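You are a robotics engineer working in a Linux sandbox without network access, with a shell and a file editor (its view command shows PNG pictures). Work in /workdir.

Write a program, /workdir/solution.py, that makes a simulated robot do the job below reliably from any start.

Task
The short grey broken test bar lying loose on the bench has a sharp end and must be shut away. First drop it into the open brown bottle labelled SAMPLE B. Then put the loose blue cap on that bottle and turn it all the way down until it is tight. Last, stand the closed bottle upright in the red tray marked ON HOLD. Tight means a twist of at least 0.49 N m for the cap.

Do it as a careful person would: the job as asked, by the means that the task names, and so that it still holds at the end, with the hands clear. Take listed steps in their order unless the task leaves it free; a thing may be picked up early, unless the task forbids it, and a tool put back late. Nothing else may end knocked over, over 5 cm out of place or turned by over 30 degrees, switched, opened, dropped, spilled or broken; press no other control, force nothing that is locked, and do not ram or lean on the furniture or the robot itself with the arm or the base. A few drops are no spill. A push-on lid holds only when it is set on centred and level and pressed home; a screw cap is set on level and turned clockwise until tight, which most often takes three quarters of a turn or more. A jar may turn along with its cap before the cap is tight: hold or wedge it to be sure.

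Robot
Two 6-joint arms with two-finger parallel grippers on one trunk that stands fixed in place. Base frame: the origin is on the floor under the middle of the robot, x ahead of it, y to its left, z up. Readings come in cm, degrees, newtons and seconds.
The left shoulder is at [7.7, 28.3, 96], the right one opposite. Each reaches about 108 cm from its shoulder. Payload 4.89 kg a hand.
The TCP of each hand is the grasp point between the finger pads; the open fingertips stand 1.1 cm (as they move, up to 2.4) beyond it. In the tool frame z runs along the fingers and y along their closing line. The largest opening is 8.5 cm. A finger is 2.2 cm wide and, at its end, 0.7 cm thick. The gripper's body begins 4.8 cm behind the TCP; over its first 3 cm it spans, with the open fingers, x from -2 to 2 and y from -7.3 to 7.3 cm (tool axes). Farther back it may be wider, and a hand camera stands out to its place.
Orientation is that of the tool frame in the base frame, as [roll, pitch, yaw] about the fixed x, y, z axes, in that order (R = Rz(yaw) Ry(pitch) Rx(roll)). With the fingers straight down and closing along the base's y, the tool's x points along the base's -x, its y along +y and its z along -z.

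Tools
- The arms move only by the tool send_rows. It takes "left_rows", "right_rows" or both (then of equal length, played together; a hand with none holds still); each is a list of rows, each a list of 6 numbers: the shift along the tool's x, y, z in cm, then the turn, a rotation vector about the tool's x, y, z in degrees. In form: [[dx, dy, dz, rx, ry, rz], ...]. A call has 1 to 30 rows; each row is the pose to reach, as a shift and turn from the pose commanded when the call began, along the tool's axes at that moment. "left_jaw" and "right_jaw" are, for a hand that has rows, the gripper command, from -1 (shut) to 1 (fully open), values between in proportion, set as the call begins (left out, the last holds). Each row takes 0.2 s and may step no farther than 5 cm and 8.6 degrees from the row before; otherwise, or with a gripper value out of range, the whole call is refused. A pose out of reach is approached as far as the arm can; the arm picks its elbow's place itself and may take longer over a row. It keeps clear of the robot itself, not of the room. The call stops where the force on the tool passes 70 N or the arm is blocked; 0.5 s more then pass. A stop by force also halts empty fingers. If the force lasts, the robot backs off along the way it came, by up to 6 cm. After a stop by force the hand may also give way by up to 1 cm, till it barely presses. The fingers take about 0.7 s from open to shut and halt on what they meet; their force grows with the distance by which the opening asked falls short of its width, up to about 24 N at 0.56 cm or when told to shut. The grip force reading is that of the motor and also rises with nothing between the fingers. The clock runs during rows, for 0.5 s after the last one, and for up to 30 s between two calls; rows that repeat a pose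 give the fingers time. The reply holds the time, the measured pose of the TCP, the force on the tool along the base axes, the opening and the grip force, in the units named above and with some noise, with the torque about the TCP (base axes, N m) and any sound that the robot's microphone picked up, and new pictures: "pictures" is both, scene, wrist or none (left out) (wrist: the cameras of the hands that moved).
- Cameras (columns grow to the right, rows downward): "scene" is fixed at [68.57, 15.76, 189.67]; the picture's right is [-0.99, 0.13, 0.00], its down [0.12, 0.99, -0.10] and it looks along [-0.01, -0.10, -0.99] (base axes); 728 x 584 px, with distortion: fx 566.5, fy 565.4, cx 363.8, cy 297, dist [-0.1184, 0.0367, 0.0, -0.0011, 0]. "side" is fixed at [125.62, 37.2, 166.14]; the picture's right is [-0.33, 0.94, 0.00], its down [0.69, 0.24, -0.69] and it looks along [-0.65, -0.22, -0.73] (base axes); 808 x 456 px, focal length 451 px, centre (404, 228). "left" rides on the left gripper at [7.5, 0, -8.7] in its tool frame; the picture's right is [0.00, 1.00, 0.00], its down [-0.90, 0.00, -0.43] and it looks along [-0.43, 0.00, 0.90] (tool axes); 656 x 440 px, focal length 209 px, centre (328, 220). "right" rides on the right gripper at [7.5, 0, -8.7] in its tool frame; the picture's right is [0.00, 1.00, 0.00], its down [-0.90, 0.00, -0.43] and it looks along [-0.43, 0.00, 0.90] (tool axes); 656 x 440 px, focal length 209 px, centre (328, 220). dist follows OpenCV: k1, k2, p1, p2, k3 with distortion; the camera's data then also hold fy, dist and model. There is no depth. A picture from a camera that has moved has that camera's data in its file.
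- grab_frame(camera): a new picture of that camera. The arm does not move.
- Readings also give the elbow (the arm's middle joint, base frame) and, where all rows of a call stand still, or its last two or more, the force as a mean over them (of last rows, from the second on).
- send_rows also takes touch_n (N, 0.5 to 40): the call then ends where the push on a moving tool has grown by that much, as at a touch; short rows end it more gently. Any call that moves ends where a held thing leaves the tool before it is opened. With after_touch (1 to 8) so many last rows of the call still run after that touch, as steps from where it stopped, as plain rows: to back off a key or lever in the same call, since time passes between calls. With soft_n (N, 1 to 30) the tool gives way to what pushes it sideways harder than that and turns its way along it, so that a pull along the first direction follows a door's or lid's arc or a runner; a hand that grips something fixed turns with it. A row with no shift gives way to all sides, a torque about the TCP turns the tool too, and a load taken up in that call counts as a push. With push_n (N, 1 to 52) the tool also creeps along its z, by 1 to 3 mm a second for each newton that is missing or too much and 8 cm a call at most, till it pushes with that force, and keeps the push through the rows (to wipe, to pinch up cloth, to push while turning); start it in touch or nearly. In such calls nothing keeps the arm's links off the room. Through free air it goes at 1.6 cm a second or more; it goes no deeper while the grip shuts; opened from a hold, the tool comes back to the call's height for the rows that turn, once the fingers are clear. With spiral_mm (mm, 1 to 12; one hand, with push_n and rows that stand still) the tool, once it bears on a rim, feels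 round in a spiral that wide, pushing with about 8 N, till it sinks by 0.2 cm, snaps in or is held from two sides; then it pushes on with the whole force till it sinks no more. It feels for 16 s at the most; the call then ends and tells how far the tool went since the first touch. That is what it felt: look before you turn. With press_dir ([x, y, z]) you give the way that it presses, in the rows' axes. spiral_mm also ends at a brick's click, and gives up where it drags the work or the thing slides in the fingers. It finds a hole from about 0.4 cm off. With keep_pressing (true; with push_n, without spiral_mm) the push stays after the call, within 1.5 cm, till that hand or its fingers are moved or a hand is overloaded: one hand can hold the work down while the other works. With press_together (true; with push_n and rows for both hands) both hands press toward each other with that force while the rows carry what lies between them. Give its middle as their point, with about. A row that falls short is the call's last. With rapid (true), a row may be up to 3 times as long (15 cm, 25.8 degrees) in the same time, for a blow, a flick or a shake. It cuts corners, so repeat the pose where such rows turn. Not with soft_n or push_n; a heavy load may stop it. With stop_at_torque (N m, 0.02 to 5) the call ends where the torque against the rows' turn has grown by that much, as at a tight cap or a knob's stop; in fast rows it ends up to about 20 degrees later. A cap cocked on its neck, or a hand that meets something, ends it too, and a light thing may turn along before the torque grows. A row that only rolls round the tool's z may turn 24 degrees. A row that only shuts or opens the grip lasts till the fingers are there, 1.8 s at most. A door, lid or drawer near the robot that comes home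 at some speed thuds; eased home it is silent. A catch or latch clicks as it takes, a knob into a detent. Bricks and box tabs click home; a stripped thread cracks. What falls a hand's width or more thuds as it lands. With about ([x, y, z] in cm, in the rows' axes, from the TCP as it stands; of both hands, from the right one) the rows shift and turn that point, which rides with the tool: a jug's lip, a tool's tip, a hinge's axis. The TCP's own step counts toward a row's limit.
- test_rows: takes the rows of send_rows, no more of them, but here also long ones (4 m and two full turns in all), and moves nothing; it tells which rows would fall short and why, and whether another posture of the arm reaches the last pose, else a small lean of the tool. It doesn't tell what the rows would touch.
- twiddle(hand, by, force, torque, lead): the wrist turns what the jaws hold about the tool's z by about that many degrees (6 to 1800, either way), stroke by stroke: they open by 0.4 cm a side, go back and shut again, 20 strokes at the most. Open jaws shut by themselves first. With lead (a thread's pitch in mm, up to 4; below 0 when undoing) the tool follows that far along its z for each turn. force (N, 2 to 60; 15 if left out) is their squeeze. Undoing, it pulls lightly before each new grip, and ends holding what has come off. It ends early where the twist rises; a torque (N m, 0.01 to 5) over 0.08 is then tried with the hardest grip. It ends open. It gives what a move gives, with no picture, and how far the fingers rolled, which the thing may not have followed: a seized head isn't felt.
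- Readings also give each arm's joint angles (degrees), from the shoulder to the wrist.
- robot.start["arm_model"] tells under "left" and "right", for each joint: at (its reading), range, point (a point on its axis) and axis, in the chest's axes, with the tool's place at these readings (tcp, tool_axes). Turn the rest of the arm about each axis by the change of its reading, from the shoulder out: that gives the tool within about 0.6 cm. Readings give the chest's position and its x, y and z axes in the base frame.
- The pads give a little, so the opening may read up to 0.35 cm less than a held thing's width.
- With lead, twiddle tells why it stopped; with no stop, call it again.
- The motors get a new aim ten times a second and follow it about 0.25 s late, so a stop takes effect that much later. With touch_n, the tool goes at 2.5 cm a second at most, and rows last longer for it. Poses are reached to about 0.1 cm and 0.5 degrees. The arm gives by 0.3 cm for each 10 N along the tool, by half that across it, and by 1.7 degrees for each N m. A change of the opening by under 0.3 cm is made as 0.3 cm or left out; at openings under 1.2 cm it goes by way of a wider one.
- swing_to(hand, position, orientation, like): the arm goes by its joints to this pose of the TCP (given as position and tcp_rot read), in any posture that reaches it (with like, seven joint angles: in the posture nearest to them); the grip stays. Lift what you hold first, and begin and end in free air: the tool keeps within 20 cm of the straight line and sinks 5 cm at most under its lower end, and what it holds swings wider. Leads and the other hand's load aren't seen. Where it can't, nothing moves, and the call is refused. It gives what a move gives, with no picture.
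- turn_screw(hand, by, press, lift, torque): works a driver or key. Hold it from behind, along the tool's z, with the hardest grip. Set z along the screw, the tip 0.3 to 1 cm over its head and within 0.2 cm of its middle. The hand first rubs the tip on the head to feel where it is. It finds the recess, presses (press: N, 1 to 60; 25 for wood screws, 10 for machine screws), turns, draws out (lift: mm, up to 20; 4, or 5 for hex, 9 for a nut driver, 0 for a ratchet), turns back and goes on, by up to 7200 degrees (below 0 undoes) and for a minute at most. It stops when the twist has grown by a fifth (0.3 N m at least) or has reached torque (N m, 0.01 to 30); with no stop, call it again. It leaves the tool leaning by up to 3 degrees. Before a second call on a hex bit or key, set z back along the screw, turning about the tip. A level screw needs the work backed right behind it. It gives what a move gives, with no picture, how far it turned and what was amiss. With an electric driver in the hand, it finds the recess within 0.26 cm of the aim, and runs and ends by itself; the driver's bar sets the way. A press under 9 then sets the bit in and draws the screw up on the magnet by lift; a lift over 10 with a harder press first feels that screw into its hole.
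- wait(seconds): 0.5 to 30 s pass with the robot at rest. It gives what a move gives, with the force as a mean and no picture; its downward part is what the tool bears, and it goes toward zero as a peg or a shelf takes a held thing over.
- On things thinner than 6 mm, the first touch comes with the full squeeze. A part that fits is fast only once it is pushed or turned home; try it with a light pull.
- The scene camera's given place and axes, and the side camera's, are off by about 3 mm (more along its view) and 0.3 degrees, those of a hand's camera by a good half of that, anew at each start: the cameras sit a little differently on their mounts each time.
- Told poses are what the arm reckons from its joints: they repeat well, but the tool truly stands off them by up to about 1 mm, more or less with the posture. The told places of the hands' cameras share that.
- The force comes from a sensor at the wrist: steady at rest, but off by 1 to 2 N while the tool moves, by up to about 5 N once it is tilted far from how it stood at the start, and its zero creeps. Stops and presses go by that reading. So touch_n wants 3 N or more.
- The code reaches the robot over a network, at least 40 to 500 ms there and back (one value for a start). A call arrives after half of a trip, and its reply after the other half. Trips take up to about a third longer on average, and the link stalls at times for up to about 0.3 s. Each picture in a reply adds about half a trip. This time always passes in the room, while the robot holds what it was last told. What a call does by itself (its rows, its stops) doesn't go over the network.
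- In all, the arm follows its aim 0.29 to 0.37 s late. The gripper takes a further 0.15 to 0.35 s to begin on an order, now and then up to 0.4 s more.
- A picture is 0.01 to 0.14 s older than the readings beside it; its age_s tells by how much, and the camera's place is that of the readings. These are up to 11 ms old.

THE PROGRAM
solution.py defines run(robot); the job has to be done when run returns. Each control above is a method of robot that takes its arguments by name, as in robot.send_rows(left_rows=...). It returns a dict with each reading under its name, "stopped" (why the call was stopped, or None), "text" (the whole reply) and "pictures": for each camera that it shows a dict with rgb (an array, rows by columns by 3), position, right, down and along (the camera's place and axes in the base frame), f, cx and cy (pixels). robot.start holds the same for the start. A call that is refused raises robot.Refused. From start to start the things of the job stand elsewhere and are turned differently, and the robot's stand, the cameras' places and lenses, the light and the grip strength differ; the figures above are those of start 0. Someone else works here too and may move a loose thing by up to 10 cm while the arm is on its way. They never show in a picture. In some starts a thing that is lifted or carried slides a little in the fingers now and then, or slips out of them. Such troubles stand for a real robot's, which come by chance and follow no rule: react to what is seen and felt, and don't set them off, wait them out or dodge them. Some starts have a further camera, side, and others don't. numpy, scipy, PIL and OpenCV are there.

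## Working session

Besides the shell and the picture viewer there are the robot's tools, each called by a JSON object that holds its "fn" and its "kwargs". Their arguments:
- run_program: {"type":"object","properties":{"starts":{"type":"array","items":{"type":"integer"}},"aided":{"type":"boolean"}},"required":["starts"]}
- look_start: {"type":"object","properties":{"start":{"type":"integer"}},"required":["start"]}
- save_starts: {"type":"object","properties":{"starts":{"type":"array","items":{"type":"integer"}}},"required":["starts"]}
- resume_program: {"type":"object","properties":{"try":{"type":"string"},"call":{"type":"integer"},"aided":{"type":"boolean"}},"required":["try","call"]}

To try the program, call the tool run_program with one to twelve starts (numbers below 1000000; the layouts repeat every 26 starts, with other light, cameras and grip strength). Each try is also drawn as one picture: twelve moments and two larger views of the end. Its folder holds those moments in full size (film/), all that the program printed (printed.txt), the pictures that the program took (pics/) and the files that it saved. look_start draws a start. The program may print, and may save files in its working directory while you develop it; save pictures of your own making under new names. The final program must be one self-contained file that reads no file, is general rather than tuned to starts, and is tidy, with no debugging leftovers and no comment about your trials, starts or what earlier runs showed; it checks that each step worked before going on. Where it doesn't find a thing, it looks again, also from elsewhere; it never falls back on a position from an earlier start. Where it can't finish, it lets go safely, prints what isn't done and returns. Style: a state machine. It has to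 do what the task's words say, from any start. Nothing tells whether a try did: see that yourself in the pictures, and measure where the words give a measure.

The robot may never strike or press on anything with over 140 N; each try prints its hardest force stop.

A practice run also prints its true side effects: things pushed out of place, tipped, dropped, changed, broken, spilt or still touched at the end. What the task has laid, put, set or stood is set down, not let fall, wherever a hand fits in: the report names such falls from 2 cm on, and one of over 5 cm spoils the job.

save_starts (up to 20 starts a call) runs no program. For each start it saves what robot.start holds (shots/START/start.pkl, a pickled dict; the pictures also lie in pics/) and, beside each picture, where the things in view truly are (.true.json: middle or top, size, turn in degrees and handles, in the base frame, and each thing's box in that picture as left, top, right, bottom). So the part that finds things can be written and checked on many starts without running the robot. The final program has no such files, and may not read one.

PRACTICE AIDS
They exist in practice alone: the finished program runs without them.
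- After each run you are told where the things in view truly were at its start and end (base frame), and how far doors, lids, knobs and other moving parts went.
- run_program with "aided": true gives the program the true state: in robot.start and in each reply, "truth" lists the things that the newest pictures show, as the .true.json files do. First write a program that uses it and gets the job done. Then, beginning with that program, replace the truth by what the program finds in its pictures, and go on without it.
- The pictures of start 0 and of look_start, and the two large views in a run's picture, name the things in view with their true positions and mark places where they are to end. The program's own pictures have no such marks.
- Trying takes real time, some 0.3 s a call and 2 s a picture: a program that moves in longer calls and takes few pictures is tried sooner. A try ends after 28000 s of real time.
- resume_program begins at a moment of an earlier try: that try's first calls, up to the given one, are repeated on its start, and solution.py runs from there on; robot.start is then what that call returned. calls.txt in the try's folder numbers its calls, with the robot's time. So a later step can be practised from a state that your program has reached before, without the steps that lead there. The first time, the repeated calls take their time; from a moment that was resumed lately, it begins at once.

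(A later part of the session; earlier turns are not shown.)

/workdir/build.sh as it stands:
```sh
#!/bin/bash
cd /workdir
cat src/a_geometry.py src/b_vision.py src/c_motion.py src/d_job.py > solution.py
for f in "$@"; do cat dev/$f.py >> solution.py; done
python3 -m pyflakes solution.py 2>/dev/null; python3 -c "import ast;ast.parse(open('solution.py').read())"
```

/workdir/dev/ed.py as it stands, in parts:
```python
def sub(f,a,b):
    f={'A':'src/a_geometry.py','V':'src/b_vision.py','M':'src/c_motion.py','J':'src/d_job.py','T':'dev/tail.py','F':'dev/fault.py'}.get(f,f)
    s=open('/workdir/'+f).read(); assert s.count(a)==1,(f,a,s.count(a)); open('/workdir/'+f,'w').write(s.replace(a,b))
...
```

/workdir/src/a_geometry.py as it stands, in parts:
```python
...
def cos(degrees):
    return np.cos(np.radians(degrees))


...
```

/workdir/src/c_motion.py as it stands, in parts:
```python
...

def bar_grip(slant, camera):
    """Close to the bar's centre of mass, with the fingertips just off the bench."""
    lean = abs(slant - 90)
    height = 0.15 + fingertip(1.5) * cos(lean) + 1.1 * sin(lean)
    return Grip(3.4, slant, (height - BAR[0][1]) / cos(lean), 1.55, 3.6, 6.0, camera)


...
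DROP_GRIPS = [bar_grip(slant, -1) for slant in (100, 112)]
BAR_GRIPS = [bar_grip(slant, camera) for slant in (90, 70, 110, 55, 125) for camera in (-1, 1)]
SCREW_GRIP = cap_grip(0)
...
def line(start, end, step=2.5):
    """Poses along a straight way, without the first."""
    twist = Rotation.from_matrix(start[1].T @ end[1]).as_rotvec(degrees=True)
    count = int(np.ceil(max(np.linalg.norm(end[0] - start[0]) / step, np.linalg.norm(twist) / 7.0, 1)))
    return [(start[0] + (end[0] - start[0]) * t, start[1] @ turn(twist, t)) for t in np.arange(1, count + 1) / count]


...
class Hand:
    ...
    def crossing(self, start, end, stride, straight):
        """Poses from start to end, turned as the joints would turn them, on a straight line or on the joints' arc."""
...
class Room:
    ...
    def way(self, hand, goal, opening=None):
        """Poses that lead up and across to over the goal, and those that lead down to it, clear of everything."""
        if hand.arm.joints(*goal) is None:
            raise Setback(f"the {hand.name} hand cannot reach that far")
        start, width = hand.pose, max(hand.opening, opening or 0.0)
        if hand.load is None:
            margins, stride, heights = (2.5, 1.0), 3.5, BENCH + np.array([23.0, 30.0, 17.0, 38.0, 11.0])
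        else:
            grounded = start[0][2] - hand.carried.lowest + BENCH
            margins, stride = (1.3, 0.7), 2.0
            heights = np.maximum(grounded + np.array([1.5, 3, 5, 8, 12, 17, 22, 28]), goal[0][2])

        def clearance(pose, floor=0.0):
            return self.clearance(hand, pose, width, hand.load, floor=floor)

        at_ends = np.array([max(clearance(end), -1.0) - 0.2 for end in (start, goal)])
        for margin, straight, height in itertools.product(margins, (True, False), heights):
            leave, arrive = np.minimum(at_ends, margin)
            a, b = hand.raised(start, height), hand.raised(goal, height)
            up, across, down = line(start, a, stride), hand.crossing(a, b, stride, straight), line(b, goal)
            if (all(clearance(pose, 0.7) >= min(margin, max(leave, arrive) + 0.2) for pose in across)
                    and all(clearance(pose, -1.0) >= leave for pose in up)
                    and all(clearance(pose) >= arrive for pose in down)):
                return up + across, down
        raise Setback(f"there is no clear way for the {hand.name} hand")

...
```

```bash
cd /workdir && cat src/b_vision.py
```

```text
# ---------------------------------------------------------------- seeing

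def blur(image, sigma):
    return cv2.GaussianBlur(image, (0, 0), sigma)


def disc(radius):
    size = 2 * int(round(radius)) + 1
    return cv2.getStructuringElement(cv2.MORPH_ELLIPSE, (size, size))


def sample(image, uv, outside=0.0):
    """Bilinear values of an image at pixel places of shape (rows, columns, 2)."""
    return cv2.remap(image, uv.astype(np.float32), None, cv2.INTER_LINEAR,
                     borderMode=cv2.BORDER_CONSTANT, borderValue=outside)


class View:
    """One picture with its camera and the colour measures by which things stand out."""

    def __init__(self, picture, robot_spheres=None):
        self.picture = picture
        self.position = np.asarray(picture["position"], float)
        self.axes = np.array([picture["right"], picture["down"], picture["along"]], float)
        self.rgb = rgb = blur(np.asarray(picture["rgb"], np.float32), 0.5)
        r, g, b = np.moveaxis(np.log(rgb + 14), 2, 0)
        grey = np.sqrt(rgb.mean(axis=2) + 5)
        self.light = (r + g + b) / 3
        self.red = r - g
        self.blue = b - (r + g) / 2
        blue_level = np.minimum(self.blue, 0.4) / 0.3
        dark_level = -grey / np.percentile(grey, 70)
        self.scarlet = r - g - np.maximum(g - b, 0)
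        self.cues = {"red": np.minimum(self.scarlet, 0.5) / 0.35, "blue": blue_level,
                     "dark": dark_level / 0.35, "grey": -dark_level / 0.14,
                     "dark or blue": np.maximum(dark_level / 0.35, np.median(dark_level) / 0.35 + blue_level)}
        self.free = np.ones(grey.shape, np.float32)
        if robot_spheres is not None:
            self.hide(robot_spheres)
        self._blurred = {}

    def project(self, points):
        local = (np.asarray(points, float) - self.position) @ self.axes.T
        depth = np.maximum(local[..., 2], 0.5)
        x, y = np.clip(local[..., 0] / depth, -4, 4), np.clip(local[..., 1] / depth, -4, 4)
        if self.picture.get("dist") is not None:
            k1, k2, p1, p2, k3 = self.picture["dist"]
            r2 = np.minimum(x * x + y * y, 1.3)
            gain = 1 + k1 * r2 + k2 * r2 ** 2 + k3 * r2 ** 3
            x, y = (x * gain + 2 * p1 * x * y + p2 * (r2 + 2 * x * x),
                    y * gain + p1 * (r2 + 2 * y * y) + 2 * p2 * x * y)
        f = self.picture["f"]
        return np.stack([self.picture["cx"] - 0.5 + f * x,
                         self.picture["cy"] - 0.5 + (self.picture.get("fy") or f) * y], axis=-1)

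    def hide(self, spheres):
        """Mark the pixels that the robot covers."""
        depth = (spheres[:, :3] - self.position) @ self.axes[2]
        ahead = depth > spheres[:, 3] + 1.5
        for (u, v), radius, d in zip(self.project(spheres[ahead, :3]), spheres[ahead, 3], depth[ahead]):
            cv2.circle(self.free, (int(u), int(v)), int(self.picture["f"] * (radius * 1.1 + 0.1) / d) + 2, 0.0, -1)

    def cover(self, thing):
        """Mark the pixels that a thing covers."""
        self.free[cv2.dilate(self.mask(thing), disc(2)) > 0] = 0.0

    def cue(self, name, sigma):
        if (name, sigma) not in self._blurred:
            self._blurred[name, sigma] = blur(self.cues[name].astype(np.float32), sigma)
        return self._blurred[name, sigma]

    def outline(self, pieces):
        """Pixels on a solid's outline, their outward normals and the nearest model points."""
        flat = [self.project(piece) for piece in pieces]
        every = np.vstack(flat)
        corner = every.min(axis=0)
        zoom = 240 / max((every.max(axis=0) - corner).max(), 1)
        canvas = np.zeros((252, 252), np.uint8)
        for piece in flat:
            hull = cv2.convexHull(np.round(((piece - corner) * zoom + 5) * 16).astype(np.int32))
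            cv2.fillConvexPoly(canvas, hull, 1, shift=4)
        contour = max(cv2.findContours(canvas, cv2.RETR_EXTERNAL, cv2.CHAIN_APPROX_NONE)[0], key=len)
        contour = contour[:, 0].astype(float)
        contour = sum(np.roll(contour, k, axis=0) for k in range(-2, 3)) / 5
        tangent = np.roll(contour, -3, axis=0) - np.roll(contour, 3, axis=0)
        run = np.cumsum(np.linalg.norm(tangent, axis=1))
        pick = np.searchsorted(run, np.linspace(0, run[-1], 110, endpoint=False))
        normals = tangent[pick, ::-1] * [-1, 1]
        normals /= np.linalg.norm(normals, axis=1, keepdims=True) + 1e-9
        pixels = (contour[pick] - 5) / zoom + corner
        nearest = np.linalg.norm(pixels[:, None] - every[None], axis=2).argmin(axis=1)
        return pixels, normals, nearest

    def contrast(self, cue, sigma, pixels, normals):
        """How much stronger the cue is just inside the outline than just outside, and where that shows."""
        reach = max(1.3, 1.3 * sigma) * normals
        image = self.cue(cue, sigma)
        shows = sample(self.free, pixels - reach) * sample(self.free, pixels + reach) > 0.99
        steps = (sample(image, pixels - reach) - sample(image, pixels + reach)) * shows
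        return np.abs(steps) if cue == "grey" else steps, shows

    def support(self, thing, cue):
        """The share of the visible outline that lies on a real edge, and the share that is visible."""
        pixels, normals, _ = self.outline(thing.pieces())
        steps, shows = self.contrast(cue, 0.6, pixels + normals * np.array([-0.7, 0, 0.7])[:, None, None], normals)
        shows = shows[1]
        good = np.clip(steps.max(axis=0) / 0.4, 0, 1)
        return float(good[shows].mean()) if shows.any() else 0.0, float(shows.mean())

    def mask(self, thing):
        mask = np.zeros(self.free.shape, np.uint8)
        for piece in thing.pieces():
            cv2.fillConvexPoly(mask, cv2.convexHull(np.round(self.project(piece)).astype(np.int32)), 1)
        return mask

    def inside(self, thing, image):
        """The values of an image within a solid's outline."""
        return image[(cv2.erode(self.mask(thing), disc(1)) > 0) & (self.free > 0)]


def fit(view, make, cue, guess, spans):
    """Search within guess +- spans for the parameters whose solid make(*parameters) best fits the edges."""
    best, spans = np.array(guess, float), np.array(spans, float)
    per_axis = {2: 25, 3: 11}[len(best)]
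    for _ in range(8):
        pieces = make(*best).pieces()
        pixels, normals, nearest = view.outline(pieces)
        here = view.project(np.vstack(pieces)[nearest])
        nudged = [np.vstack(make(*(best + 0.02 * row)).pieces()) for row in np.diag(spans)]
        slopes = np.array([(view.project(points[nearest]) - here) / 0.02 for points in nudged])
        sweep = np.percentile(np.abs((slopes * normals).sum(axis=2)), 90, axis=1)
        counts = np.clip(np.ceil(sweep / 0.15) * 2 + 1, 3, per_axis).astype(int)
        pitch = (2 * sweep / (counts - 1)).max()
        sigma = min((0.6, 1.2, 2.0, 3.2, 5.0), key=lambda s: abs(s - 0.6 * pitch))
        grid = np.array(list(itertools.product(*[np.linspace(-1, 1, n) for n in counts])))
        steps, _ = view.contrast(cue, sigma, pixels + np.tensordot(grid, slopes, 1), normals)
        score = np.tanh(np.maximum(steps, -0.1)).mean(axis=1) - 1e-4 * (grid ** 2).sum(axis=1)
        best = best + grid[score.argmax()] * spans
        if pitch < 0.2:
            break
        spans = spans * np.minimum(3.0 / (counts - 1), 0.6)
    return make(*best)


class Plan:
    """The space in front of the robot as a grid seen from above."""

    CELL = 0.25
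    ORIGIN = np.array([40.0, -75.0])
    XY = ORIGIN + CELL * np.stack(np.meshgrid(np.arange(360), np.arange(600)), axis=-1)

    def __init__(self, view):
        self.view = view
        self._pixels = {}

    def layer(self, image, height):
        """A picture's values laid out on the level plane at that height over the bench."""
        if height not in self._pixels:
            plane = np.dstack([self.XY, np.full(self.XY.shape[:2], BENCH + height)])
            self._pixels[height] = self.view.project(plane)
        return sample(image.astype(np.float32), self._pixels[height])

    @classmethod
    def read(cls, grid, points):
        cells = np.round((np.asarray(points)[..., :2] - cls.ORIGIN) / cls.CELL).astype(int)
        return grid[np.clip(cells[..., 1], 0, grid.shape[0] - 1), np.clip(cells[..., 0], 0, grid.shape[1] - 1)]

    @classmethod
    def distances(cls, mask):
        """For each cell, how far the nearest cell of the mask is."""
        return cv2.distanceTransform((~mask).astype(np.uint8), cv2.DIST_L2, 5) * cls.CELL

    @classmethod
    def patches(cls, mask, least, most):
        """The places of the cells of each connected patch whose area lies in the range."""
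        count, labels, stats, _ = cv2.connectedComponentsWithStats(mask.astype(np.uint8))
        return [cls.XY[labels == k] for k in range(1, count) if least < stats[k, 4] * cls.CELL ** 2 < most]

    @classmethod
    def peaks(cls, score, least, count, spacing):
        score = score.copy()
        for _ in range(count):
            cell = np.unravel_index(score.argmax(), score.shape)
            if score[cell] < least:
                return
            yield cell
            cv2.circle(score, (int(cell[1]), int(cell[0])), int(spacing / cls.CELL), -1.0, -1)


class Bench:
    """Where the bench top is, what is bare on it and where coloured clutter stands."""

    CLUTTER_HEIGHT = 3.2

    def __init__(self, plan, tray):
        self.plan = plan
        seen = plan.layer(plan.view.free, 0) > 0.99
        inset = tray.inset(np.dstack([Plan.XY, np.zeros(seen.shape)]))
        self.bare = seen & (inset < -2) & (inset > -14)
        light, red, blue = self.tints(plan)
        plain = seen & (np.abs(light) < 0.3) & (np.abs(red) < 0.035) & (np.abs(blue) < 0.05)
        plain = cv2.morphologyEx(plain.astype(np.uint8), cv2.MORPH_OPEN, disc(5))
        _, labels = cv2.connectedComponents(plain)
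        self.bare = labels == np.bincount(labels[self.bare & (plain > 0)], minlength=2).argmax()
        top = np.zeros_like(plain)
        cv2.fillConvexPoly(top, cv2.convexHull(cv2.findNonZero(self.bare.astype(np.uint8))), 1)
        self.to_edge = Plan.distances(top == 0)
        self.to_marks = Plan.distances(~self.bare)
        self.coloured = (top > 0) & seen & ((np.abs(red) > 0.16) | (np.abs(blue) > 0.2))
        self.to_clutter = Plan.distances(self.coloured)

    def colour(self, plan):
        """The brightness, redness and blueness of the bare top in a picture."""
        view = plan.view
        shown = self.bare & (plan.layer(view.free, 0) > 0.99)
        return np.array([np.median(plan.layer(image, 0)[shown]) if shown.any() else 0.0
                         for image in (view.light, view.red, view.blue)])

    def tints(self, plan):
        view = plan.view
        return [blur(plan.layer(image, 0), 2) - level
                for image, level in zip((view.light, view.red, view.blue), self.colour(plan))]

    def discount(self, things):
        """Take the things of the job out of the clutter."""
        own = sum(self.plan.layer(self.plan.view.mask(thing), 0) for thing in things)
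        self.coloured &= cv2.dilate(own, disc(7)) == 0
        rest = cv2.morphologyEx(self.coloured.astype(np.uint8), cv2.MORPH_OPEN, disc(2))
        self.to_clutter = Plan.distances(rest > 0)

    def distance(self, points):
        return np.hypot(Plan.read(self.to_clutter, points), np.maximum(points[:, 2] - BENCH - self.CLUTTER_HEIGHT, 0))


def best_of(view, things, cue, accept, least):
    """Of the fitted candidates, the one whose outline is best borne out, if well enough."""
    rated = [(view.support(thing, cue), thing) for thing in things if accept(thing)]
    rated = [(share, thing) for (share, visible), thing in rated if share > least and visible > 0.55]
    return max(rated, key=lambda pair: pair[0])[1] if rated else None


def share(values):
    return float(np.mean(values)) if len(values) else 0.0


def find_tray(plan):
    view, found = plan.view, []
    mask = cv2.morphologyEx(plan.layer(view.scarlet > 0.25, 1.5), cv2.MORPH_CLOSE, disc(3)) > 0.5
    for cells in Plan.patches(mask, 90, 420):
        (x, y), _, angle = cv2.minAreaRect(cells.astype(np.float32))
        found += [fit(view, Tray, "red", (x, y, angle + quarter), (2.5, 2.5, 8)) for quarter in (0, 90)]
    return best_of(view, found, "red", lambda t: share(view.inside(t, view.scarlet) > 0.22) > 0.5, 0.6)


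def fit_standing(view, profile, cue, near, reach, floor=0.0):
    return fit(view, lambda x, y: Round.standing(profile, x, y, floor), cue, near[:2], (reach, reach))


def fit_lying(view, profile, cue, near, azimuth, reach, swing, floor=0.0):
    return fit(view, lambda x, y, a: Round.lying(profile, x, y, a, floor), cue,
               (near[0], near[1], azimuth), (reach, reach, swing))


def fit_cap(view, places, reach):
    """The cap near one of the places, standing or on its side."""
    def accept(cap):
        return share(view.inside(cap, view.blue) > 0.18) > 0.75

    standing = [fit_standing(view, CAP, "blue", near, reach) for near in places]
    lying = (fit_lying(view, CAP, "blue", near, a, reach, 30) for near in places for a in (0, 60, 120))
    return best_of(view, standing, "blue", accept, 0.95) or best_of(view, [*standing, *lying], "blue", accept, 0.75)


def find_cap(plan, bench):
    mask = (plan.layer(plan.view.blue - bench.colour(plan)[2] > 0.2, 1.5) > 0.5) & (bench.to_edge > 0)
    return fit_cap(plan.view, [cells.mean(axis=0) for cells in Plan.patches(mask, 7, 48)], 1.5)


def find_bottle(plan, bench, profile):
    """The bottle, standing unless it fits clearly better lying."""
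    view = plan.view
    cue = "dark or blue" if profile is CAPPED else "dark"
    level = bench.colour(plan)[0]
    dark, blue = view.light < level - 0.55, view.blue > 0.18
    shade = np.maximum(np.clip((level - view.light - 0.3) / 0.5, 0, 1), blue) * view.free

    def blobs(heights, count):
        """Places over which the picture is shaded at these heights, and more so than round about."""
        layers = [plan.layer(shade, height) for height in heights]
        score = np.mean([blur(layer, 1.6 / Plan.CELL) - 0.7 * blur(layer, 5 / Plan.CELL) for layer in layers], axis=0)
        return [Plan.XY[cell] for cell in Plan.peaks(score * (bench.to_edge > 0.5), 0.2, count, 4)]

    def accept(bottle):
        return share(view.inside(bottle, dark)) > 0.2 and share(view.inside(bottle, dark | blue)) > 0.45

    standing = [fit_standing(view, profile, cue, near, 3.0) for near in blobs((1.5, 7, 12), 12)]
    lying = (fit_lying(view, profile, cue, near + 1.5 * heading(a)[:2], a, 3, 25)
             for near in blobs((3.5,), 6) for a in range(0, 360, 45))
    return best_of(view, standing, cue, accept, 0.82) or best_of(view, [*standing, *lying], cue, accept, 0.68)


def bar_shading(along, out):
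    """The look of the lying bar, a bright core between dark rims, and the ground that counts with it."""
    radius = np.interp(along, *np.array(BAR).T)
    ground = (along > -1) & (along < BAR_LENGTH + 1) & (np.abs(out) < 1.6)
    shade = 0.5 * np.exp(-(out / (0.45 * radius)) ** 2) - np.exp(-((np.abs(out) - 0.85 * radius) / 0.2) ** 2)
    shade *= (along > 0) & (along < BAR_LENGTH)
    shade = (shade - shade[ground].mean()) * ground
    return (shade / np.linalg.norm(shade)).astype(np.float32), ground.astype(np.float32)


def match_bar(view, near, azimuth, reach, swing):
    """The lying bar that best explains the shading near a place, and how well it does (up to 1)."""
    along, out = (a.ravel() for a in np.meshgrid(np.linspace(-0.9, BAR_LENGTH + 0.9, 40), np.linspace(-1.5, 1.5, 21)))
    shade, _ = bar_shading(along, out)
    best, spans = np.array([near[0], near[1], azimuth]), np.array([reach, reach, swing], float)
    grid = np.array(list(itertools.product(np.linspace(-1, 1, 9), np.linspace(-1, 1, 9), np.linspace(-1, 1, 5))))
    for _ in range(4):
        trials = best + grid * spans
        middles = np.c_[trials[:, :2], np.full(len(trials), BENCH + BAR[0][1])]
        axes = np.c_[cos(trials[:, 2]), sin(trials[:, 2]), np.zeros(len(trials))]
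        sides = np.cross(axes, middles - view.position)
        sides /= np.linalg.norm(sides, axis=1, keepdims=True)
        pixels = view.project(middles[:, None] + axes[:, None] * (along - BAR_LENGTH / 2)[:, None]
                              + sides[:, None] * out[:, None])
        shows = sample(view.free, pixels) > 0.99
        values = sample(view.cue("grey", 0.6), pixels)
        means = (values * shows).sum(axis=1) / (shows.sum(axis=1) + 1e-6)
        values = (values - means[:, None]) * shows
        scores = values @ shade / np.sqrt((values ** 2).sum(axis=1) + 0.05 * len(shade))
        best, spans = trials[scores.argmax()], spans * 0.4
    return float(scores.max()), Round.lying(BAR, *best)


def find_bar(plan, bench):
    view = plan.view
    light = plan.layer(view.light, BAR[0][1])
    light -= blur(light, 5)
    x, y = np.meshgrid(*[np.arange(-26, 27) * Plan.CELL] * 2)
    azimuths, matches = range(0, 360, 6), []
    for azimuth in azimuths:
        shade, ground = bar_shading(x * cos(azimuth) + y * sin(azimuth) + BAR_LENGTH / 2,
                                    y * cos(azimuth) - x * sin(azimuth))
        energy = cv2.filter2D(light * light, -1, ground)
        matches.append(cv2.filter2D(light, -1, shade) / np.sqrt(np.abs(energy) + 0.5))
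    matches = np.array(matches)
    usable = (bench.to_edge > 0.5) & (plan.layer(view.free, 0) > 0.99) & (Plan.XY[..., 0] < FARTHEST)
    found = []
    for cell in Plan.peaks(matches.max(axis=0) * usable, 0.35, 4, 6):
        azimuth = azimuths[matches[:, cell[0], cell[1]].argmax()]
        found += [match_bar(view, Plan.XY[cell], azimuth + half, 1.2, 6) for half in (0, 180)]
    found = [(score, bar) for score, bar in found if score > 0.47 and is_grey(view, bar, bench.colour(plan))]
    return max(found, key=lambda pair: pair[0])[1] if found else None


def is_grey(view, bar, colour):
    red, blue = view.inside(bar, view.red), view.inside(bar, view.blue)
    return share((np.abs(red - colour[1]) < 0.2) & (np.abs(blue - colour[2]) < 0.15)) > 0.7


def cue_for(thing):
    return {BOTTLE: "dark", CAPPED: "dark or blue", CAP: "blue", BAR: "grey"}[thing.profile]


def in_sight(view, thing):
    return view.support(thing, "dark")[1] > 0.35


def borne_out(view, thing, cue, least):
    good, visible = view.support(thing, cue)
    return good > least and visible > 0.25


def refit(view, thing, reach=1.8):
    """The thing as a picture shows it near its supposed place, or None if it is not there."""
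    cue, floor = cue_for(thing), thing.lowest - BENCH
    if thing.profile is CAP:
        found = fit_cap(view, [thing.middle], reach)
        return found and right_way_round(view, found if found.axis @ thing.axis > -0.1 else found.reversed())
    if thing.profile is BAR:
        score, found = match_bar(view, thing.middle, azimuth_of(thing.axis), reach, 10)
        if score < 0.35:
            return None
        found = fit_lying(view, BAR, cue, found.middle, azimuth_of(found.axis), 0.25, 2)
    elif thing.lying_down:
        found = fit_lying(view, thing.profile, cue, thing.middle, azimuth_of(thing.axis), reach, 25, floor)
    else:
        found = fit_standing(view, thing.profile, cue, thing.base, reach, floor)
    return found if borne_out(view, found, cue, 0.6) else None


def triangulate(views, bottle):
    """The standing bottle from the bearings under which it shows; they are truer than the distances."""
    weights, total = np.zeros((2, 2)), np.zeros(2)
    for view in views:
        found = refit(view, bottle)
        if found:
            bearing = unit((found.base - view.position)[:2])
            weight = np.eye(2) - 0.95 * np.outer(bearing, bearing)
            weights, total = weights + weight, total + weight @ found.base[:2]
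    return Round(bottle.profile, [*np.linalg.solve(weights, total), bottle.base[2]], UP) if weights.any() else None


def in_line(view, seen, measured):
    """Whether a look bears out a measured place: closely in its bearing, roughly in its distance."""
    ray, offset = unit((measured.middle - view.position) * [1, 1, 0]), seen.middle - measured.middle
    return abs(np.cross(ray, offset)[2]) < 1.0 and -1.2 < ray @ offset < 2.4


def refit_tray(view, tray):
    found = fit(view, Tray, "red", (tray.middle[0], tray.middle[1], tray.azimuth), (1.8, 1.8, 6))
    return found if borne_out(view, found, "red", 0.7) else None


def find_held_bar(before, after, shift, bar, station, axes):
    """The bar between the fingers, from what changed between two pictures while the hand made that shift.

    The bar may have slid along itself or along the fingers, or pivoted at the pads. None if it does not show.
    """
    free = before.free * after.free
    exposure = np.median((after.rgb[free > 0] + 1) / (before.rgb[free > 0] + 1), axis=0)
    change = blur(np.abs(before.rgb * exposure - after.rgb).max(axis=2), 0.6)
    noise = 2.0 * np.median(change[free > 0]) + 1.0
    evidence = (np.clip((change - noise) / (noise + 6.0), 0, 1) - 0.4) * free
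    along, across = (a.ravel() for a in np.meshgrid(np.linspace(0.1, BAR_LENGTH - 0.1, 30), [-0.75, 0.0, 0.75]))
    across = across * np.interp(along, *np.array(BAR).T)
    slide, out, pitch = (a.reshape(-1, 1) for a in np.meshgrid(
        np.arange(-1.0, 3.9, 0.2), np.arange(-0.6, 0.7, 0.15), np.arange(-45, 45.1, 1.5)))
    normal = np.cross(axes[:, 1], bar.axis)
    directions = cos(pitch) * bar.axis + sin(pitch) * normal
    bases = bar.at(station) + out * normal + (slide - station) * directions
    total = shown = 0.0
    for offset in (-shift, 0.0):
        sides = np.cross(directions, bases + offset - after.position)
        sides /= np.linalg.norm(sides, axis=1, keepdims=True)
        pixels = after.project((bases + offset)[:, None] + along[:, None] * directions[:, None]
                               + across[:, None] * sides[:, None])
        total, shown = total + sample(evidence, pixels).sum(axis=1), shown + sample(free, pixels).sum(axis=1)
    best = np.argmax(total - (np.abs(slide) + 2 * np.abs(out) + 0.1 * np.abs(pitch)).ravel())
    return Round(BAR, bases[best], directions[best]) if total[best] > 0.25 * max(shown[best], 50) else None


def face(view, thing, station, radius):
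    """The pixels of a disc across the thing's axis."""
    side = unit(np.cross(thing.axis, [0.6, 0.8, 0.0]))
    angles = np.arange(0, 360, 15)[:, None]
    rim = thing.at(station) + radius * (cos(angles) * side + sin(angles) * np.cross(thing.axis, side))
    mask = np.zeros(view.free.shape, np.uint8)
    cv2.fillConvexPoly(mask, np.round(view.project(rim)).astype(np.int32), 1)
    return (mask > 0) & (view.free > 0)


def shows_bar_inside(view, bottle):
    """Whether the bright end of the bar shows through the mouth."""
    mouth = face(view, bottle, MOUTH, 1.35)
    if not mouth.any():
        return False
    spot = cv2.erode(np.where(mouth, view.light, 0), disc(2)).max()
    surroundings = np.percentile(view.light[view.free > 0], 60)
    return spot > max(surroundings - 0.5, np.percentile(view.light[mouth], 25) + 0.6)


def right_way_round(view, cap):
    """The cap with its open end where the picture shows it: the closed face is smooth, the hollow has edges."""
    facing = unit(view.position - cap.middle) @ cap.axis
    rows, columns = np.nonzero(face(view, cap, CAP_HEIGHT * (facing > 0), 1.9))
    if abs(facing) < 0.6 or len(rows) < 200:
        return cap
    shades, x, y = blur(view.light, 1.0)[rows, columns], columns - columns.mean(), rows - rows.mean()
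    gloss = np.c_[np.ones(len(x)), x, y, x * x, x * y, y * y]
    hollow = np.std(shades - gloss @ np.linalg.lstsq(gloss, shades, rcond=None)[0]) > 0.043
    return cap.reversed() if hollow == (facing > 0) else cap


def wears_cap(view, bottle):
    return share(view.inside(cap_over(bottle, CAP_SEAT), view.blue) > 0.18) > 0.5
```

```bash
cd /workdir && cp -r src src_v3 && cat dev/ed.py && python3 - <<'EOF'
from dev.ed import *
sub(M,'def bar_grip(slant, camera):','def bar_grip(slant, camera, opening=3.6):')
sub(M,'cos(lean), 1.55, 3.6, 6.0, camera)','cos(lean), 1.55, opening, 6.0, camera)')
sub(M,'BAR_GRIPS = [bar_grip(slant, camera) for slant in (90, 70, 110, 55, 125) for camera in (-1, 1)]',
      'BAR_GRIPS = [bar_grip(slant, camera, opening)\n             for opening in (3.6, 2.4) for slant in (90, 70, 110, 55, 125) for camera in (-1, 1)]')
EOF
./build.sh tail; (timeout 500 python3 -m dev.t_sim all 2000 150 > /tmp/s2.txt 2>&1 &) ; timeout 500 python3 -m dev.t_sim capx 5000 150; sleep 20; cat /tmp/s2.txt
```

```text
def sub(f,a,b):
    f={'A':'src/a_geometry.py','V':'src/b_vision.py','M':'src/c_motion.py','J':'src/d_job.py','T':'dev/tail.py','F':'dev/fault.py'}.get(f,f)
    s=open('/workdir/'+f).read(); assert s.count(a)==1,(f,a,s.count(a)); open('/workdir/'+f,'w').write(s.replace(a,b))
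def between(f,a,b,new):
    f={'A':'src/a_geometry.py','V':'src/b_vision.py','M':'src/c_motion.py','J':'src/d_job.py','T':'dev/tail.py','F':'dev/fault.py'}.get(f,f)
    s=open('/workdir/'+f).read(); i=s.index(a); j=s.index(b,i); open('/workdir/'+f,'w').write(s[:i]+new+s[j:])
5019 ok  bottle [67. 25.] cap [ 75. -10.] bar [75. 22.] ['bottle [67. 25.]>[70.  3.] (l, 55, -16) 1.2', 'cap [ 75. -10.]>[85.  0.] (l, 135, 8) 1.2', 'cap [85.  0.]>[85.  0.] (r, 45, 28) 1.2'] {}
5041 ok  bottle [ 73. -12.] cap [80. -6.] bar [76. 21.] ['bottle [ 73. -12.]>[70.  3.] (r, 55, 24) 0.1', 'cap [80. -6.]>[85.  0.] (r, 90, 26) 1.2', 'cap [85. -0.]>[85.  0.] (r, 45, 28) 1.2'] {}
5045 ok  bottle [67. 26.] cap [73.  0.] bar [76. 21.] ['bottle [67. 26.]>[85. -9.] (l, 55, -14) 1.2', 'cap [73.  0.]>[73.  0.] (l, 135, -47) 1.2', 'cap [73.  0.]>[73.  0.] (r, 45, 32) 1.2'] {}
5060 ok  bottle [ 85. -18.] cap [82. -7.] bar [81. 18.] ['cap [82. -7.]>[76.  0.] (r, 90, 25) 1.2', 'cap [76. -0.]>[76.  0.] (r, 45, 31) 1.2'] {'hold_bottle: the left hand cannot reach that far': 1}
5119 BAD bottle [ 74. -13.] cap [74. -2.] bar [76. 22.] ['cap [74. -2.]>[73.  3.] (l, 25, -32) 1.2'] {'rearrange: there is no clear way for the left hand': 1, 'put_down: there is no clear way for the left hand': 17}
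5123 ok  bottle [67. 26.] cap [79.  3.] bar [76. 21.] ['bottle [67. 26.]>[85. -9.] (l, 55, -15) 1.2', 'cap [79.  3.]>[73.  0.] (l, 135, -43) 1.2', 'cap [73. -0.]>[73.  0.] (r, 45, 32) 1.2'] {}
capx {'BAD': 1, 'moves1': 24, 'moves2': 79, 'moves3': 43, 'moves4': 4, 'ok': 149, 'setbacks': 2} 2.3 s each
2020 BAD bottle [73. -3.] cap [ 73. -12.] bar [82. 16.] ['bottle [73. -3.]>[73.  3.] (r, 55, 30) 0.1', 'bottle [73.  3.]>[73.  3.] (l, 55, -30) 0.1', 'bottle [73.  3.]>[73.  3.] (l, 55, -30) 0.1'] {}
2119 BAD bottle [ 69. -13.] cap [76. -6.] bar [79.  8.] ['bottle [ 69. -13.]>[ 82. -18.] (r, 55, 25) 0.1', 'bottle [ 82. -18.]>[ 82. -18.] (r, 55, 18) 0.1', 'bottle [ 82. -18.]>[ 82. -18.] (r, 55, 17) 0.1'] {}
all {'BAD': 2, 'moves0': 83, 'moves1': 64, 'moves18': 2, 'moves2': 1, 'ok': 148, 'setbacks': 0} 1.4 s eachTraceback (most recent call last):
  File "<stdin>", line 2, in <module>
NameError: name 'M' is not defined
```

```bash
cd /workdir && python3 - <<'EOF'
from dev.ed import *
sub('M','def bar_grip(slant, camera):','def bar_grip(slant, camera, opening=3.6):')
sub('M','cos(lean), 1.55, 3.6, 6.0, camera)','cos(lean), 1.55, opening, 6.0, camera)')
sub('M','BAR_GRIPS = [bar_grip(slant, camera) for slant in (90, 70, 110, 55, 125) for camera in (-1, 1)]',
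      'BAR_GRIPS = [bar_grip(slant, camera, opening)\n             for opening in (3.6, 2.4) for slant in (90, 70, 110, 55, 125) for camera in (-1, 1)]')
EOF
./build.sh tail; cat dev/t_sim.py dev/t_why.py; python3 -m dev.t_sim all 2020 1; python3 -m dev.t_sim all 2119 1; python3 -m dev.t_why 5119 capx | head -60
```

```text
# offline: the whole state machine on a kinematic robot with perfect sight, on shifted layouts
import os; os.environ['OMP_NUM_THREADS']=os.environ['OPENBLAS_NUM_THREADS']='1'
import sys; sys.path.insert(0,'/workdir')
import dev.lib as lib
from dev.lib import *
from dev.t_plan import job, put, d
import copy, traceback
cv2.setNumThreads(1)
CACHE={}
def base(s):
    f=f'/tmp/sim_base_{s}.pkl'
    if not os.path.exists(f):
        J=job(s); b=J.room.bench; b.plan=None
        pickle.dump((b.__dict__,J.room.tray.middle,J.room.tray.azimuth,{k:(t.base,t.axis) for k,t in J.things.items()}),open(f,'wb'))
    return pickle.load(open(f,'rb'))
for s in range(26): CACHE[s]=base(s)
class V:
    position=np.array([0,0,200.])
    def hide(s,*a): pass
def send(self,rows,opening=None,**o):
    p,R=self.pose; q=self.joints; J=self.rig.job; J.calls+=1
    for r in rows:
        r=np.asarray(r,float); pose=(p+R@r[:3],R@Rotation.from_rotvec(r[3:],degrees=True).as_matrix())
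        j=wide(self.arm,pose)
        if j is None: J.notes.append('unreachable row '+sys._getframe(3).f_code.co_name); return 'short'
        sp=np.vstack([placed(gripper_spheres(round(self.opening,1)),*pose),self.arm.link_spheres(j)])
    rd=self.rig.readings; rd[self.name+'_position']=pose[0]; rd[self.name+'_tcp_rot']=Rotation.from_matrix(pose[1]).as_euler('xyz',degrees=True); rd[self.name+'_joint angles']=np.insert(j,2,0)
    if opening is not None: rd[self.name+'_gripper_width']=opening
    rd[self.name+'_moment']=[0,0,0.8*(J.turned>400)]
def wide(arm,pose):
    lo,hi=Arm.LOW,Arm.HIGH; Arm.LOW,Arm.HIGH=lo-[10,10,9,10,15,8],hi+[10,10,5,10,15,8]
    j=arm.joints(*pose); Arm.LOW,Arm.HIGH=lo,hi; return j
def close_on(self,grip): self.grip=grip; self.rig.readings[self.name+'_gripper_width']=grip.width
def feel(self,pose,force=4.0):
    who=sys._getframe(1).f_code.co_name
    back={'set_down':1.5,'set_cap':0.8,'store_bottle':1.4}.get(who)
    self.follow(line(self.pose,shifted(pose,UP*(back or 0)),2.0)); return back is not None
Hand.send,Hand.close_on,Hand.feel=send,close_on,feel
Rig.view=lambda s,c:V(); Rig.call=lambda s,*a,**k:{}
RNG=np.random.default_rng(0)
def jig(t,s): return t.moved(np.r_[RNG.normal(0,s,2),0],np.eye(3))
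lib.refit=lambda v,t,reach=0:jig(t,0.25); lib.triangulate=lambda v,b:jig(b,0.25); lib.find_held_bar=lambda a,b,s,bar,*r:bar
lib.shows_bar_inside=lib.in_line=lambda *a:True; lib.in_sight=lambda *a:False; lib.Plan.__init__=lambda s,v:None
lib.Bench.discount=lambda s,t:None
class Sim(Job):
    def __init__(s,st):
        super().__init__(Still(st)); s.rig.job=s; s.calls=0; s.notes=[]; s.trace=[]
    def search(s,plan,found):
        found['tray']=s.room.tray
        for k in s.missing(found):
            if k in s.things: found[k]=jig(s.things[k],0.03)
    def attempt(s,step):
        try: st=step()
        except Setback as e: s.notes.append(f'{step.__name__}: {e}'); return State.RECOVER
        except Exception: s.notes.append('! '+traceback.format_exc()); return State.RECOVER
        if st is State.REARRANGE: s.trace.append(f'{s.plan[1].kind} {s.things[s.plan[1].kind].middle[:2].round()}>{s.plan[1].middle[:2].round()} {d(s.plan[0])} {s.room.least}'.replace("'",''))
        return st
    def report(s): pass
def make(seed,mode):
    global RNG
    rng=RNG=np.random.default_rng(seed); s=seed%26
    J=Sim(pickle.load(open(f'shots/{s}/start.pkl','rb'))); bd,tm,ta,th=CACHE[s]
    b=J.room.bench=Bench.__new__(Bench); b.__dict__.update(bd); J.room.tray=Tray(*(tm[:2]+rng.normal(0,.4,2)),ta)
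    for k,(p,a) in th.items(): J.things[k]=jig(Round({'bottle':BOTTLE,'cap':CAP,'bar':BAR}[k],p,a),0.5)
    T=J.things
    for k in {'plain':[],'moved':[rng.choice(['bottle','bottle','cap','bar'])],'all':['bottle','cap','bar']}.get(mode,[mode]):
        for _ in range(99):
            o=heading(rng.uniform(0,360))*rng.uniform(3,10); t=T[k if k in T else k[:-1]]
            if k=='capx': t=(Round.lying(CAP,*(t.middle+o)[:2],rng.uniform(0,360)) if rng.random()<.5 else Round.standing(CAP,*(t.middle+o)[:2]).reversed())
            elif k=='barx': t=Round.lying(BAR,*(t.middle+o)[:2],rng.uniform(0,360))
            elif k=='bottlex': t=Round.lying(BOTTLE,*(t.middle+o)[:2],rng.uniform(0,360))
            else: t=t.moved(o,np.eye(3))
            if J.room.gap(t.spheres(),t.kind)>1.0 and Plan.read(b.to_edge,t.middle)>3.5: T[t.kind]=t; break
    return J
if __name__=='__main__':
    mode,a,n=sys.argv[1],int(sys.argv[2]),int(sys.argv[3]); tot=collections.Counter(); t0=time.time()
    for seed in range(a,a+n):
        J=make(seed,mode); desc=' '.join(f'{k} {t.middle[:2].round()}' for k,t in J.things.items()); J.run()
        tot['ok' if J.stored else 'BAD']+=1; tot[f'moves{len(J.trace)}']+=1; tot['setbacks']+=bool(J.notes)
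        if J.notes or not J.stored or len(J.trace)>3: print(seed,'ok ' if J.stored else 'BAD',desc,J.trace[:3],dict(collections.Counter(J.notes)),flush=True)
    print(mode,dict(sorted(tot.items())),f'{(time.time()-t0)/n:.1f} s each')
from dev.t_sim import *
seed,mode=int(sys.argv[1]),sys.argv[2]
J=make(seed,mode); way=Room.way; n=[0]
def traced(self,hand,goal,opening=None):
    try: return way(self,hand,goal,opening)
    except Setback as e:
        n[0]+=1
        if n[0]>1: raise
        print(seed,e,[sys._getframe(k).f_code.co_name for k in (1,2,3)],{k:t.middle for k,t in self.things.items()})
        w=max(hand.opening,opening or 0); cl=lambda p,floor=0: self.clearance(hand,p,w,hand.load,floor=floor)
        first,last=hand.joints,hand.arm.joints(*goal)
        print(' start',hand.pose[0],first,cl(hand.pose),'\n goal',goal[0],last,cl(goal),'wide',wide(hand.arm,goal),'other',hand.other.pose[0])
        if last is None: raise
        hs=BENCH+np.array([23.,30,17,11]) if hand.load is None else np.maximum(hand.pose[0][2]-hand.carried.lowest+BENCH+np.array([1.5,17,22]),goal[0][2])
        for h in hs:
            a,b=(np.r_[e[0][:2],max(e[0][2],h)] for e in (hand.pose,goal))
            ac=[(a+(b-a)*t,hand.arm.pose(first+(last-first)*t)[1]) for t in np.arange(1,13)/12]
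            print('  ',round(h,1),np.round([cl(p,-1) for p in line(hand.pose,(a,hand.pose[1]),3.5)],1),np.round([cl(p,.7) for p in ac],1),np.round([cl(p) for p in line((b,goal[1]),goal)],1))
        raise
Room.way=traced; J.run()
2020 BAD bottle [73. -3.] cap [ 73. -12.] bar [82. 16.] ['bottle [73. -3.]>[73.  3.] (r, 55, 30) 0.1', 'bottle [73.  3.]>[73.  3.] (l, 55, -30) 0.1', 'bottle [73.  3.]>[73.  3.] (l, 55, -30) 0.1'] {}
all {'BAD': 1, 'moves18': 1, 'setbacks': 0} 25.1 s each
all {'moves1': 1, 'ok': 1, 'setbacks': 0} 2.5 s each
5119 there is no clear way for the left hand ['travel', 'set_down', 'rearrange'] {'bottle': array([ 73.7, -12.5,  86.8])}
 start [75.  -0.7 84.1] [ 6.7 59.4 58.1 85.6 29.8 54.4] -inf 
 goal [72.4  3.3 84.6] [ 18.6  39.7  92.6 156.8  85.1 -10.5] 8.461164619905118 wide [ 18.6  39.7  92.6 156.8  85.1 -10.5] other [ 40. -42. 115.]
   84.6 [-inf] [ 4.6  5.3  5.7  5.8 -inf -inf  6.8  7.   7.2  7.5  7.9  8.5] [8.5]
   100.1 [-inf -inf -inf -inf -inf] [ 8.3  8.6  9.   9.2  9.5  9.7 10.  10.4 10.7 11.1 11.4 11.7] [10.9 10.3  9.4  8.9  8.8  8.5  8.5]
   105.1 [-inf -inf -inf -inf -inf -inf] [11.4 11.6 11.9 12.1 12.4 12.7 12.9 13.2 13.5 13.7 14.  14.3] [13.  11.9 11.  10.5  9.5  8.9  8.8  8.5  8.5]
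```

```bash
cd /workdir && python3 - <<'EOF'
from dev.ed import *
sub('M','''            up, across, down = line(start, a, stride), hand.crossing(a, b, stride, straight), line(b, goal)
''','''            up = [] if a is start else line(start, a, stride)
            across, down = hand.crossing(a, b, stride, straight), line(b, goal)
''')
EOF
./build.sh tail; python3 -m dev.t_sim capx 5119 1; (timeout 560 python3 -m dev.t_sim bottlex 6000 120 > /tmp/s2.txt 2>&1 &) ; timeout 560 python3 -m dev.t_sim plain 7000 260; sleep 30; cat /tmp/s2.txt
```

```text
capx {'moves1': 1, 'ok': 1, 'setbacks': 0} 1.2 s each
plain {'moves0': 152, 'moves1': 98, 'moves2': 10, 'ok': 260, 'setbacks': 0} 1.1 s each
6028 BAD bottle [ 94. -19.] cap [ 82. -15.] bar [80. 10.] [] {'choose: no hand can get at the things as they lie': 18}
6048 BAD bottle [ 94. -14.] cap [ 82. -10.] bar [80. 16.] [] {'choose: no hand can get at the things as they lie': 18}
bottlex {'BAD': 2, 'moves0': 2, 'moves1': 70, 'moves2': 45, 'moves3': 3, 'ok': 118, 'setbacks': 2} 1.4 s each
```

{"fn": "run_program", "kwargs": {"starts": [125188,731902,448115,967340,158627,584293,302771,876054,219468,643819,490536,775281]}}

```text
start 125188: the program ran to its end; ended at 288 s after 123 calls; force stops 0; side effects: none; picture: runs/028_start125188/film.png
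truly, at the start (base frame, cm): pulled bar half middle [80.0, 22.1, 80.8], turned 90.0 degrees; lab bottle middle [76.7, 9.8, 86.8], turned -44.0 degrees; red hold tray middle [99.9, 13.6, 81.5], turned 148.0 degrees
truly, at the end (base frame, cm): lab bottle middle [99.7, 13.4, 87.2], turned -32.0 degrees; red hold tray middle [99.9, 13.6, 81.5], turned 148.0 degrees
truly, parts that move: third gauging bench drawer slides from 0 (shut) to 380 (open) mm: 0 at the start, 0 to 0 on the way, 0 at the end; fourth gauging bench top drawer slides from 0 (shut) to 380 (open) mm: 0 at the start, 0 to 0 on the way, 0 at the end

start 731902: the program ran to its end; ended at 226 s after 106 calls; force stops 0; side effects: none; picture: runs/028_start731902/film.png
truly, at the start (base frame, cm): pulled bar half middle [75.0, 17.1, 80.8], turned 90.0 degrees; lab bottle middle [68.2, 13.5, 86.8], turned 179.0 degrees; red hold tray middle [92.0, 7.5, 81.5], turned -116.0 degrees
truly, at the end (base frame, cm): lab bottle middle [91.6, 7.7, 87.2], turned 176.0 degrees; red hold tray middle [92.0, 7.5, 81.5], turned -116.0 degrees
truly, parts that move: third gauging bench drawer slides from 0 (shut) to 380 (open) mm: 0 at the start, 0 to 0 on the way, 0 at the end; fourth gauging bench top drawer slides from 0 (shut) to 380 (open) mm: 0 at the start, 0 to 0 on the way, 0 at the end; fourth gauging bench middle drawer slides from 0 (shut) to 380 (open) mm: 0 at the start, 0 to 0 on the way, 0 at the end

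start 448115: the program ran to its end; ended at 271 s after 122 calls; force stops 0; side effects: none; picture: runs/028_start448115/film.png
truly, at the start (base frame, cm): pulled bar half middle [75.0, 22.0, 80.8], turned 90.0 degrees; lab bottle middle [88.1, -3.9, 86.8], turned -1.0 degrees; red hold tray middle [101.3, 16.4, 81.5], turned 41.0 degrees; cap middle [77.0, -5.0, 81.3], turned 90.0 degrees
truly, at the end (base frame, cm): lab bottle middle [101.0, 17.0, 87.2], turned 1.0 degrees; red hold tray middle [101.3, 16.4, 81.5], turned 41.0 degrees
truly, parts that move: third gauging bench drawer slides from 0 (shut) to 380 (open) mm: 0 at the start, 0 to 0 on the way, 0 at the end; fourth gauging bench top drawer slides from 0 (shut) to 380 (open) mm: 0 at the start, 0 to 0 on the way, 0 at the end; fourth gauging bench middle drawer slides from 0 (shut) to 380 (open) mm: 0 at the start, 0 to 0 on the way, 0 at the end

start 967340: the program ran to its end; ended at 239 s after 107 calls; force stops 0; side effects: none; picture: runs/028_start967340/film.png
truly, at the start (base frame, cm): pulled bar half middle [75.0, 22.0, 80.8], turned 90.0 degrees; lab bottle middle [66.6, 0.7, 86.8], turned 55.0 degrees; red hold tray middle [90.9, 11.8, 81.5], turned -79.0 degrees
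truly, at the end (base frame, cm): lab bottle middle [90.6, 12.1, 87.2], turned 70.0 degrees; red hold tray middle [90.9, 11.8, 81.5], turned -79.0 degrees
truly, parts that move: third gauging bench drawer slides from 0 (shut) to 380 (open) mm: 0 at the start, 0 to 0 on the way, 0 at the end; fourth gauging bench top drawer slides from 0 (shut) to 380 (open) mm: 0 at the start, 0 to 0 on the way, 0 at the end; fourth gauging bench middle drawer slides from 0 (shut) to 380 (open) mm: 0 at the start, 0 to 0 on the way, 0 at the end

start 158627: the program ran to its end; ended at 263 s after 118 calls; force stops 0; side effects: none; picture: runs/028_start158627/film.png
truly, at the start (base frame, cm): pulled bar half middle [75.0, 22.0, 80.8], turned 90.0 degrees; lab bottle middle [66.7, 25.9, 86.8], turned 53.0 degrees; red hold tray middle [104.1, 14.1, 81.5], turned 105.0 degrees
truly, at the end (base frame, cm): lab bottle middle [103.7, 14.6, 87.2], turned 54.0 degrees; red hold tray middle [104.1, 14.1, 81.5], turned 105.0 degrees
truly, parts that move: third gauging bench drawer slides from 0 (shut) to 380 (open) mm: 0 at the start, 0 to 0 on the way, 0 at the end; fourth gauging bench top drawer slides from 0 (shut) to 380 (open) mm: 0 at the start, 0 to 0 on the way, 0 at the end

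start 584293: the program ran to its end; ended at 263 s after 104 calls; force stops 0; side effects: none; picture: runs/028_start584293/film.png
truly, at the start (base frame, cm): pulled bar half middle [80.0, 22.0, 80.8], turned 90.0 degrees; lab bottle middle [72.6, 9.9, 86.8], turned 9.0 degrees; red hold tray middle [100.7, 12.5, 81.5], turned -47.0 degrees
truly, at the end (base frame, cm): lab bottle middle [99.7, 12.9, 87.2], turned 19.0 degrees; red hold tray middle [100.7, 12.5, 81.5], turned -47.0 degrees
truly, parts that move: third gauging bench drawer slides from 0 (shut) to 380 (open) mm: 0 at the start, 0 to 0 on the way, 0 at the end; fourth gauging bench top drawer slides from 0 (shut) to 380 (open) mm: 0 at the start, 0 to 0 on the way, 0 at the end; fourth gauging bench middle drawer slides from 0 (shut) to 380 (open) mm: 0 at the start, 0 to 0 on the way, 0 at the end

start 302771: the program ran to its end; ended at 279 s after 118 calls; force stops 0; side effects: none; picture: runs/028_start302771/film.png
truly, at the start (base frame, cm): pulled bar half middle [75.0, 22.0, 80.8], turned 90.0 degrees; lab bottle middle [66.7, 25.9, 86.8], turned 53.0 degrees; red hold tray middle [104.1, 14.1, 81.5], turned 105.0 degrees
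truly, at the end (base frame, cm): lab bottle middle [104.3, 14.3, 87.2], turned 53.0 degrees; red hold tray middle [104.1, 14.1, 81.5], turned 105.0 degrees
truly, parts that move: third gauging bench drawer slides from 0 (shut) to 380 (open) mm: 0 at the start, 0 to 0 on the way, 0 at the end; fourth gauging bench top drawer slides from 0 (shut) to 380 (open) mm: 0 at the start, 0 to 0 on the way, 0 at the end

start 876054: the program ran to its end; ended at 262 s after 107 calls; force stops 0; side effects: none; picture: runs/028_start876054/film.png
truly, at the start (base frame, cm): pulled bar half middle [75.0, 22.0, 80.8], turned 90.0 degrees; lab bottle middle [66.6, 0.7, 86.8], turned 55.0 degrees; red hold tray middle [90.9, 11.8, 81.5], turned -79.0 degrees; cap middle [77.0, -5.0, 81.3], turned 90.0 degrees
truly, at the end (base frame, cm): lab bottle middle [90.9, 12.5, 87.2], turned 69.0 degrees; red hold tray middle [90.9, 11.8, 81.5], turned -79.0 degrees
truly, parts that move: third gauging bench drawer slides from 0 (shut) to 380 (open) mm: 0 at the start, 0 to 0 on the way, 0 at the end; fourth gauging bench top drawer slides from 0 (shut) to 380 (open) mm: 0 at the start, 0 to 0 on the way, 0 at the end; fourth gauging bench middle drawer slides from 0 (shut) to 380 (open) mm: 0 at the start, 0 to 0 on the way, 0 at the end

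start 219468: the program ran to its end; ended at 232 s after 105 calls; force stops 0; side effects: none; picture: runs/028_start219468/film.png
truly, at the start (base frame, cm): pulled bar half middle [75.0, 17.0, 80.8], turned 90.0 degrees; lab bottle middle [68.2, 13.5, 86.8], turned 179.0 degrees; red hold tray middle [92.0, 7.5, 81.5], turned -116.0 degrees
truly, at the end (base frame, cm): lab bottle middle [92.1, 7.2, 87.2], turned 173.0 degrees; red hold tray middle [92.0, 7.5, 81.5], turned -116.0 degrees
truly, parts that move: third gauging bench drawer slides from 0 (shut) to 380 (open) mm: 0 at the start, 0 to 0 on the way, 0 at the end; fourth gauging bench top drawer slides from 0 (shut) to 380 (open) mm: 0 at the start, 0 to 0 on the way, 0 at the end; fourth gauging bench middle drawer slides from 0 (shut) to 380 (open) mm: 0 at the start, 0 to 0 on the way, 0 at the end

start 643819: the program ran to its end; ended at 225 s after 107 calls; force stops 0; side effects: none; picture: runs/028_start643819/film.png
truly, at the start (base frame, cm): pulled bar half middle [75.0, 12.1, 80.8], turned 90.0 degrees; lab bottle middle [72.5, 1.2, 86.8], turned 170.0 degrees; red hold tray middle [102.5, 4.5, 81.5], turned 152.0 degrees
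truly, at the end (base frame, cm): lab bottle middle [101.0, 5.1, 87.2], turned 175.0 degrees; red hold tray middle [102.5, 4.5, 81.5], turned 152.0 degrees
truly, parts that move: third gauging bench drawer slides from 0 (shut) to 380 (open) mm: 0 at the start, 0 to 0 on the way, 0 at the end; fourth gauging bench top drawer slides from 0 (shut) to 380 (open) mm: 0 at the start, 0 to 0 on the way, 0 at the end; fourth gauging bench middle drawer slides from 0 (shut) to 380 (open) mm: 0 at the start, 0 to 0 on the way, 0 at the end

start 490536: the program ran to its end; ended at 294 s after 123 calls; force stops 0; side effects: none; picture: runs/028_start490536/film.png
truly, at the start (base frame, cm): pulled bar half middle [75.0, 17.0, 80.8], turned 90.0 degrees; lab bottle middle [77.6, -17.6, 86.8], turned 10.0 degrees; red hold tray middle [100.1, 10.9, 81.5], turned 138.0 degrees; cap middle [77.0, -10.0, 81.3], turned 90.0 degrees
truly, at the end (base frame, cm): lab bottle middle [100.3, 11.4, 87.2], turned 28.0 degrees; red hold tray middle [100.1, 10.9, 81.5], turned 138.0 degrees
truly, parts that move: third gauging bench drawer slides from 0 (shut) to 380 (open) mm: 0 at the start, 0 to 0 on the way, 0 at the end; fourth gauging bench top drawer slides from 0 (shut) to 380 (open) mm: 0 at the start, 0 to 0 on the way, 0 at the end; fourth gauging bench middle drawer slides from 0 (shut) to 380 (open) mm: 0 at the start, 0 to 0 on the way, 0 at the end

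start 775281: the program ran to its end; ended at 248 s after 108 calls; force stops 0; side effects: none; picture: runs/028_start775281/film.png
truly, at the start (base frame, cm): pulled bar half middle [75.0, 17.0, 80.8], turned 90.0 degrees; lab bottle middle [65.9, -10.3, 86.8], turned 42.0 degrees; red hold tray middle [90.9, 9.9, 81.5], turned -5.0 degrees
truly, at the end (base frame, cm): lab bottle middle [89.9, 9.5, 87.2], turned 22.0 degrees; red hold tray middle [90.9, 9.9, 81.5], turned -5.0 degrees
truly, parts that move: third gauging bench drawer slides from 0 (shut) to 380 (open) mm: 0 at the start, 0 to 0 on the way, 0 at the end; fourth gauging bench top drawer slides from 0 (shut) to 380 (open) mm: 0 at the start, 0 to 0 on the way, 0 at the end; fourth gauging bench middle drawer slides from 0 (shut) to 380 (open) mm: 0 at the start, 0 to 0 on the way, 0 at the end
```

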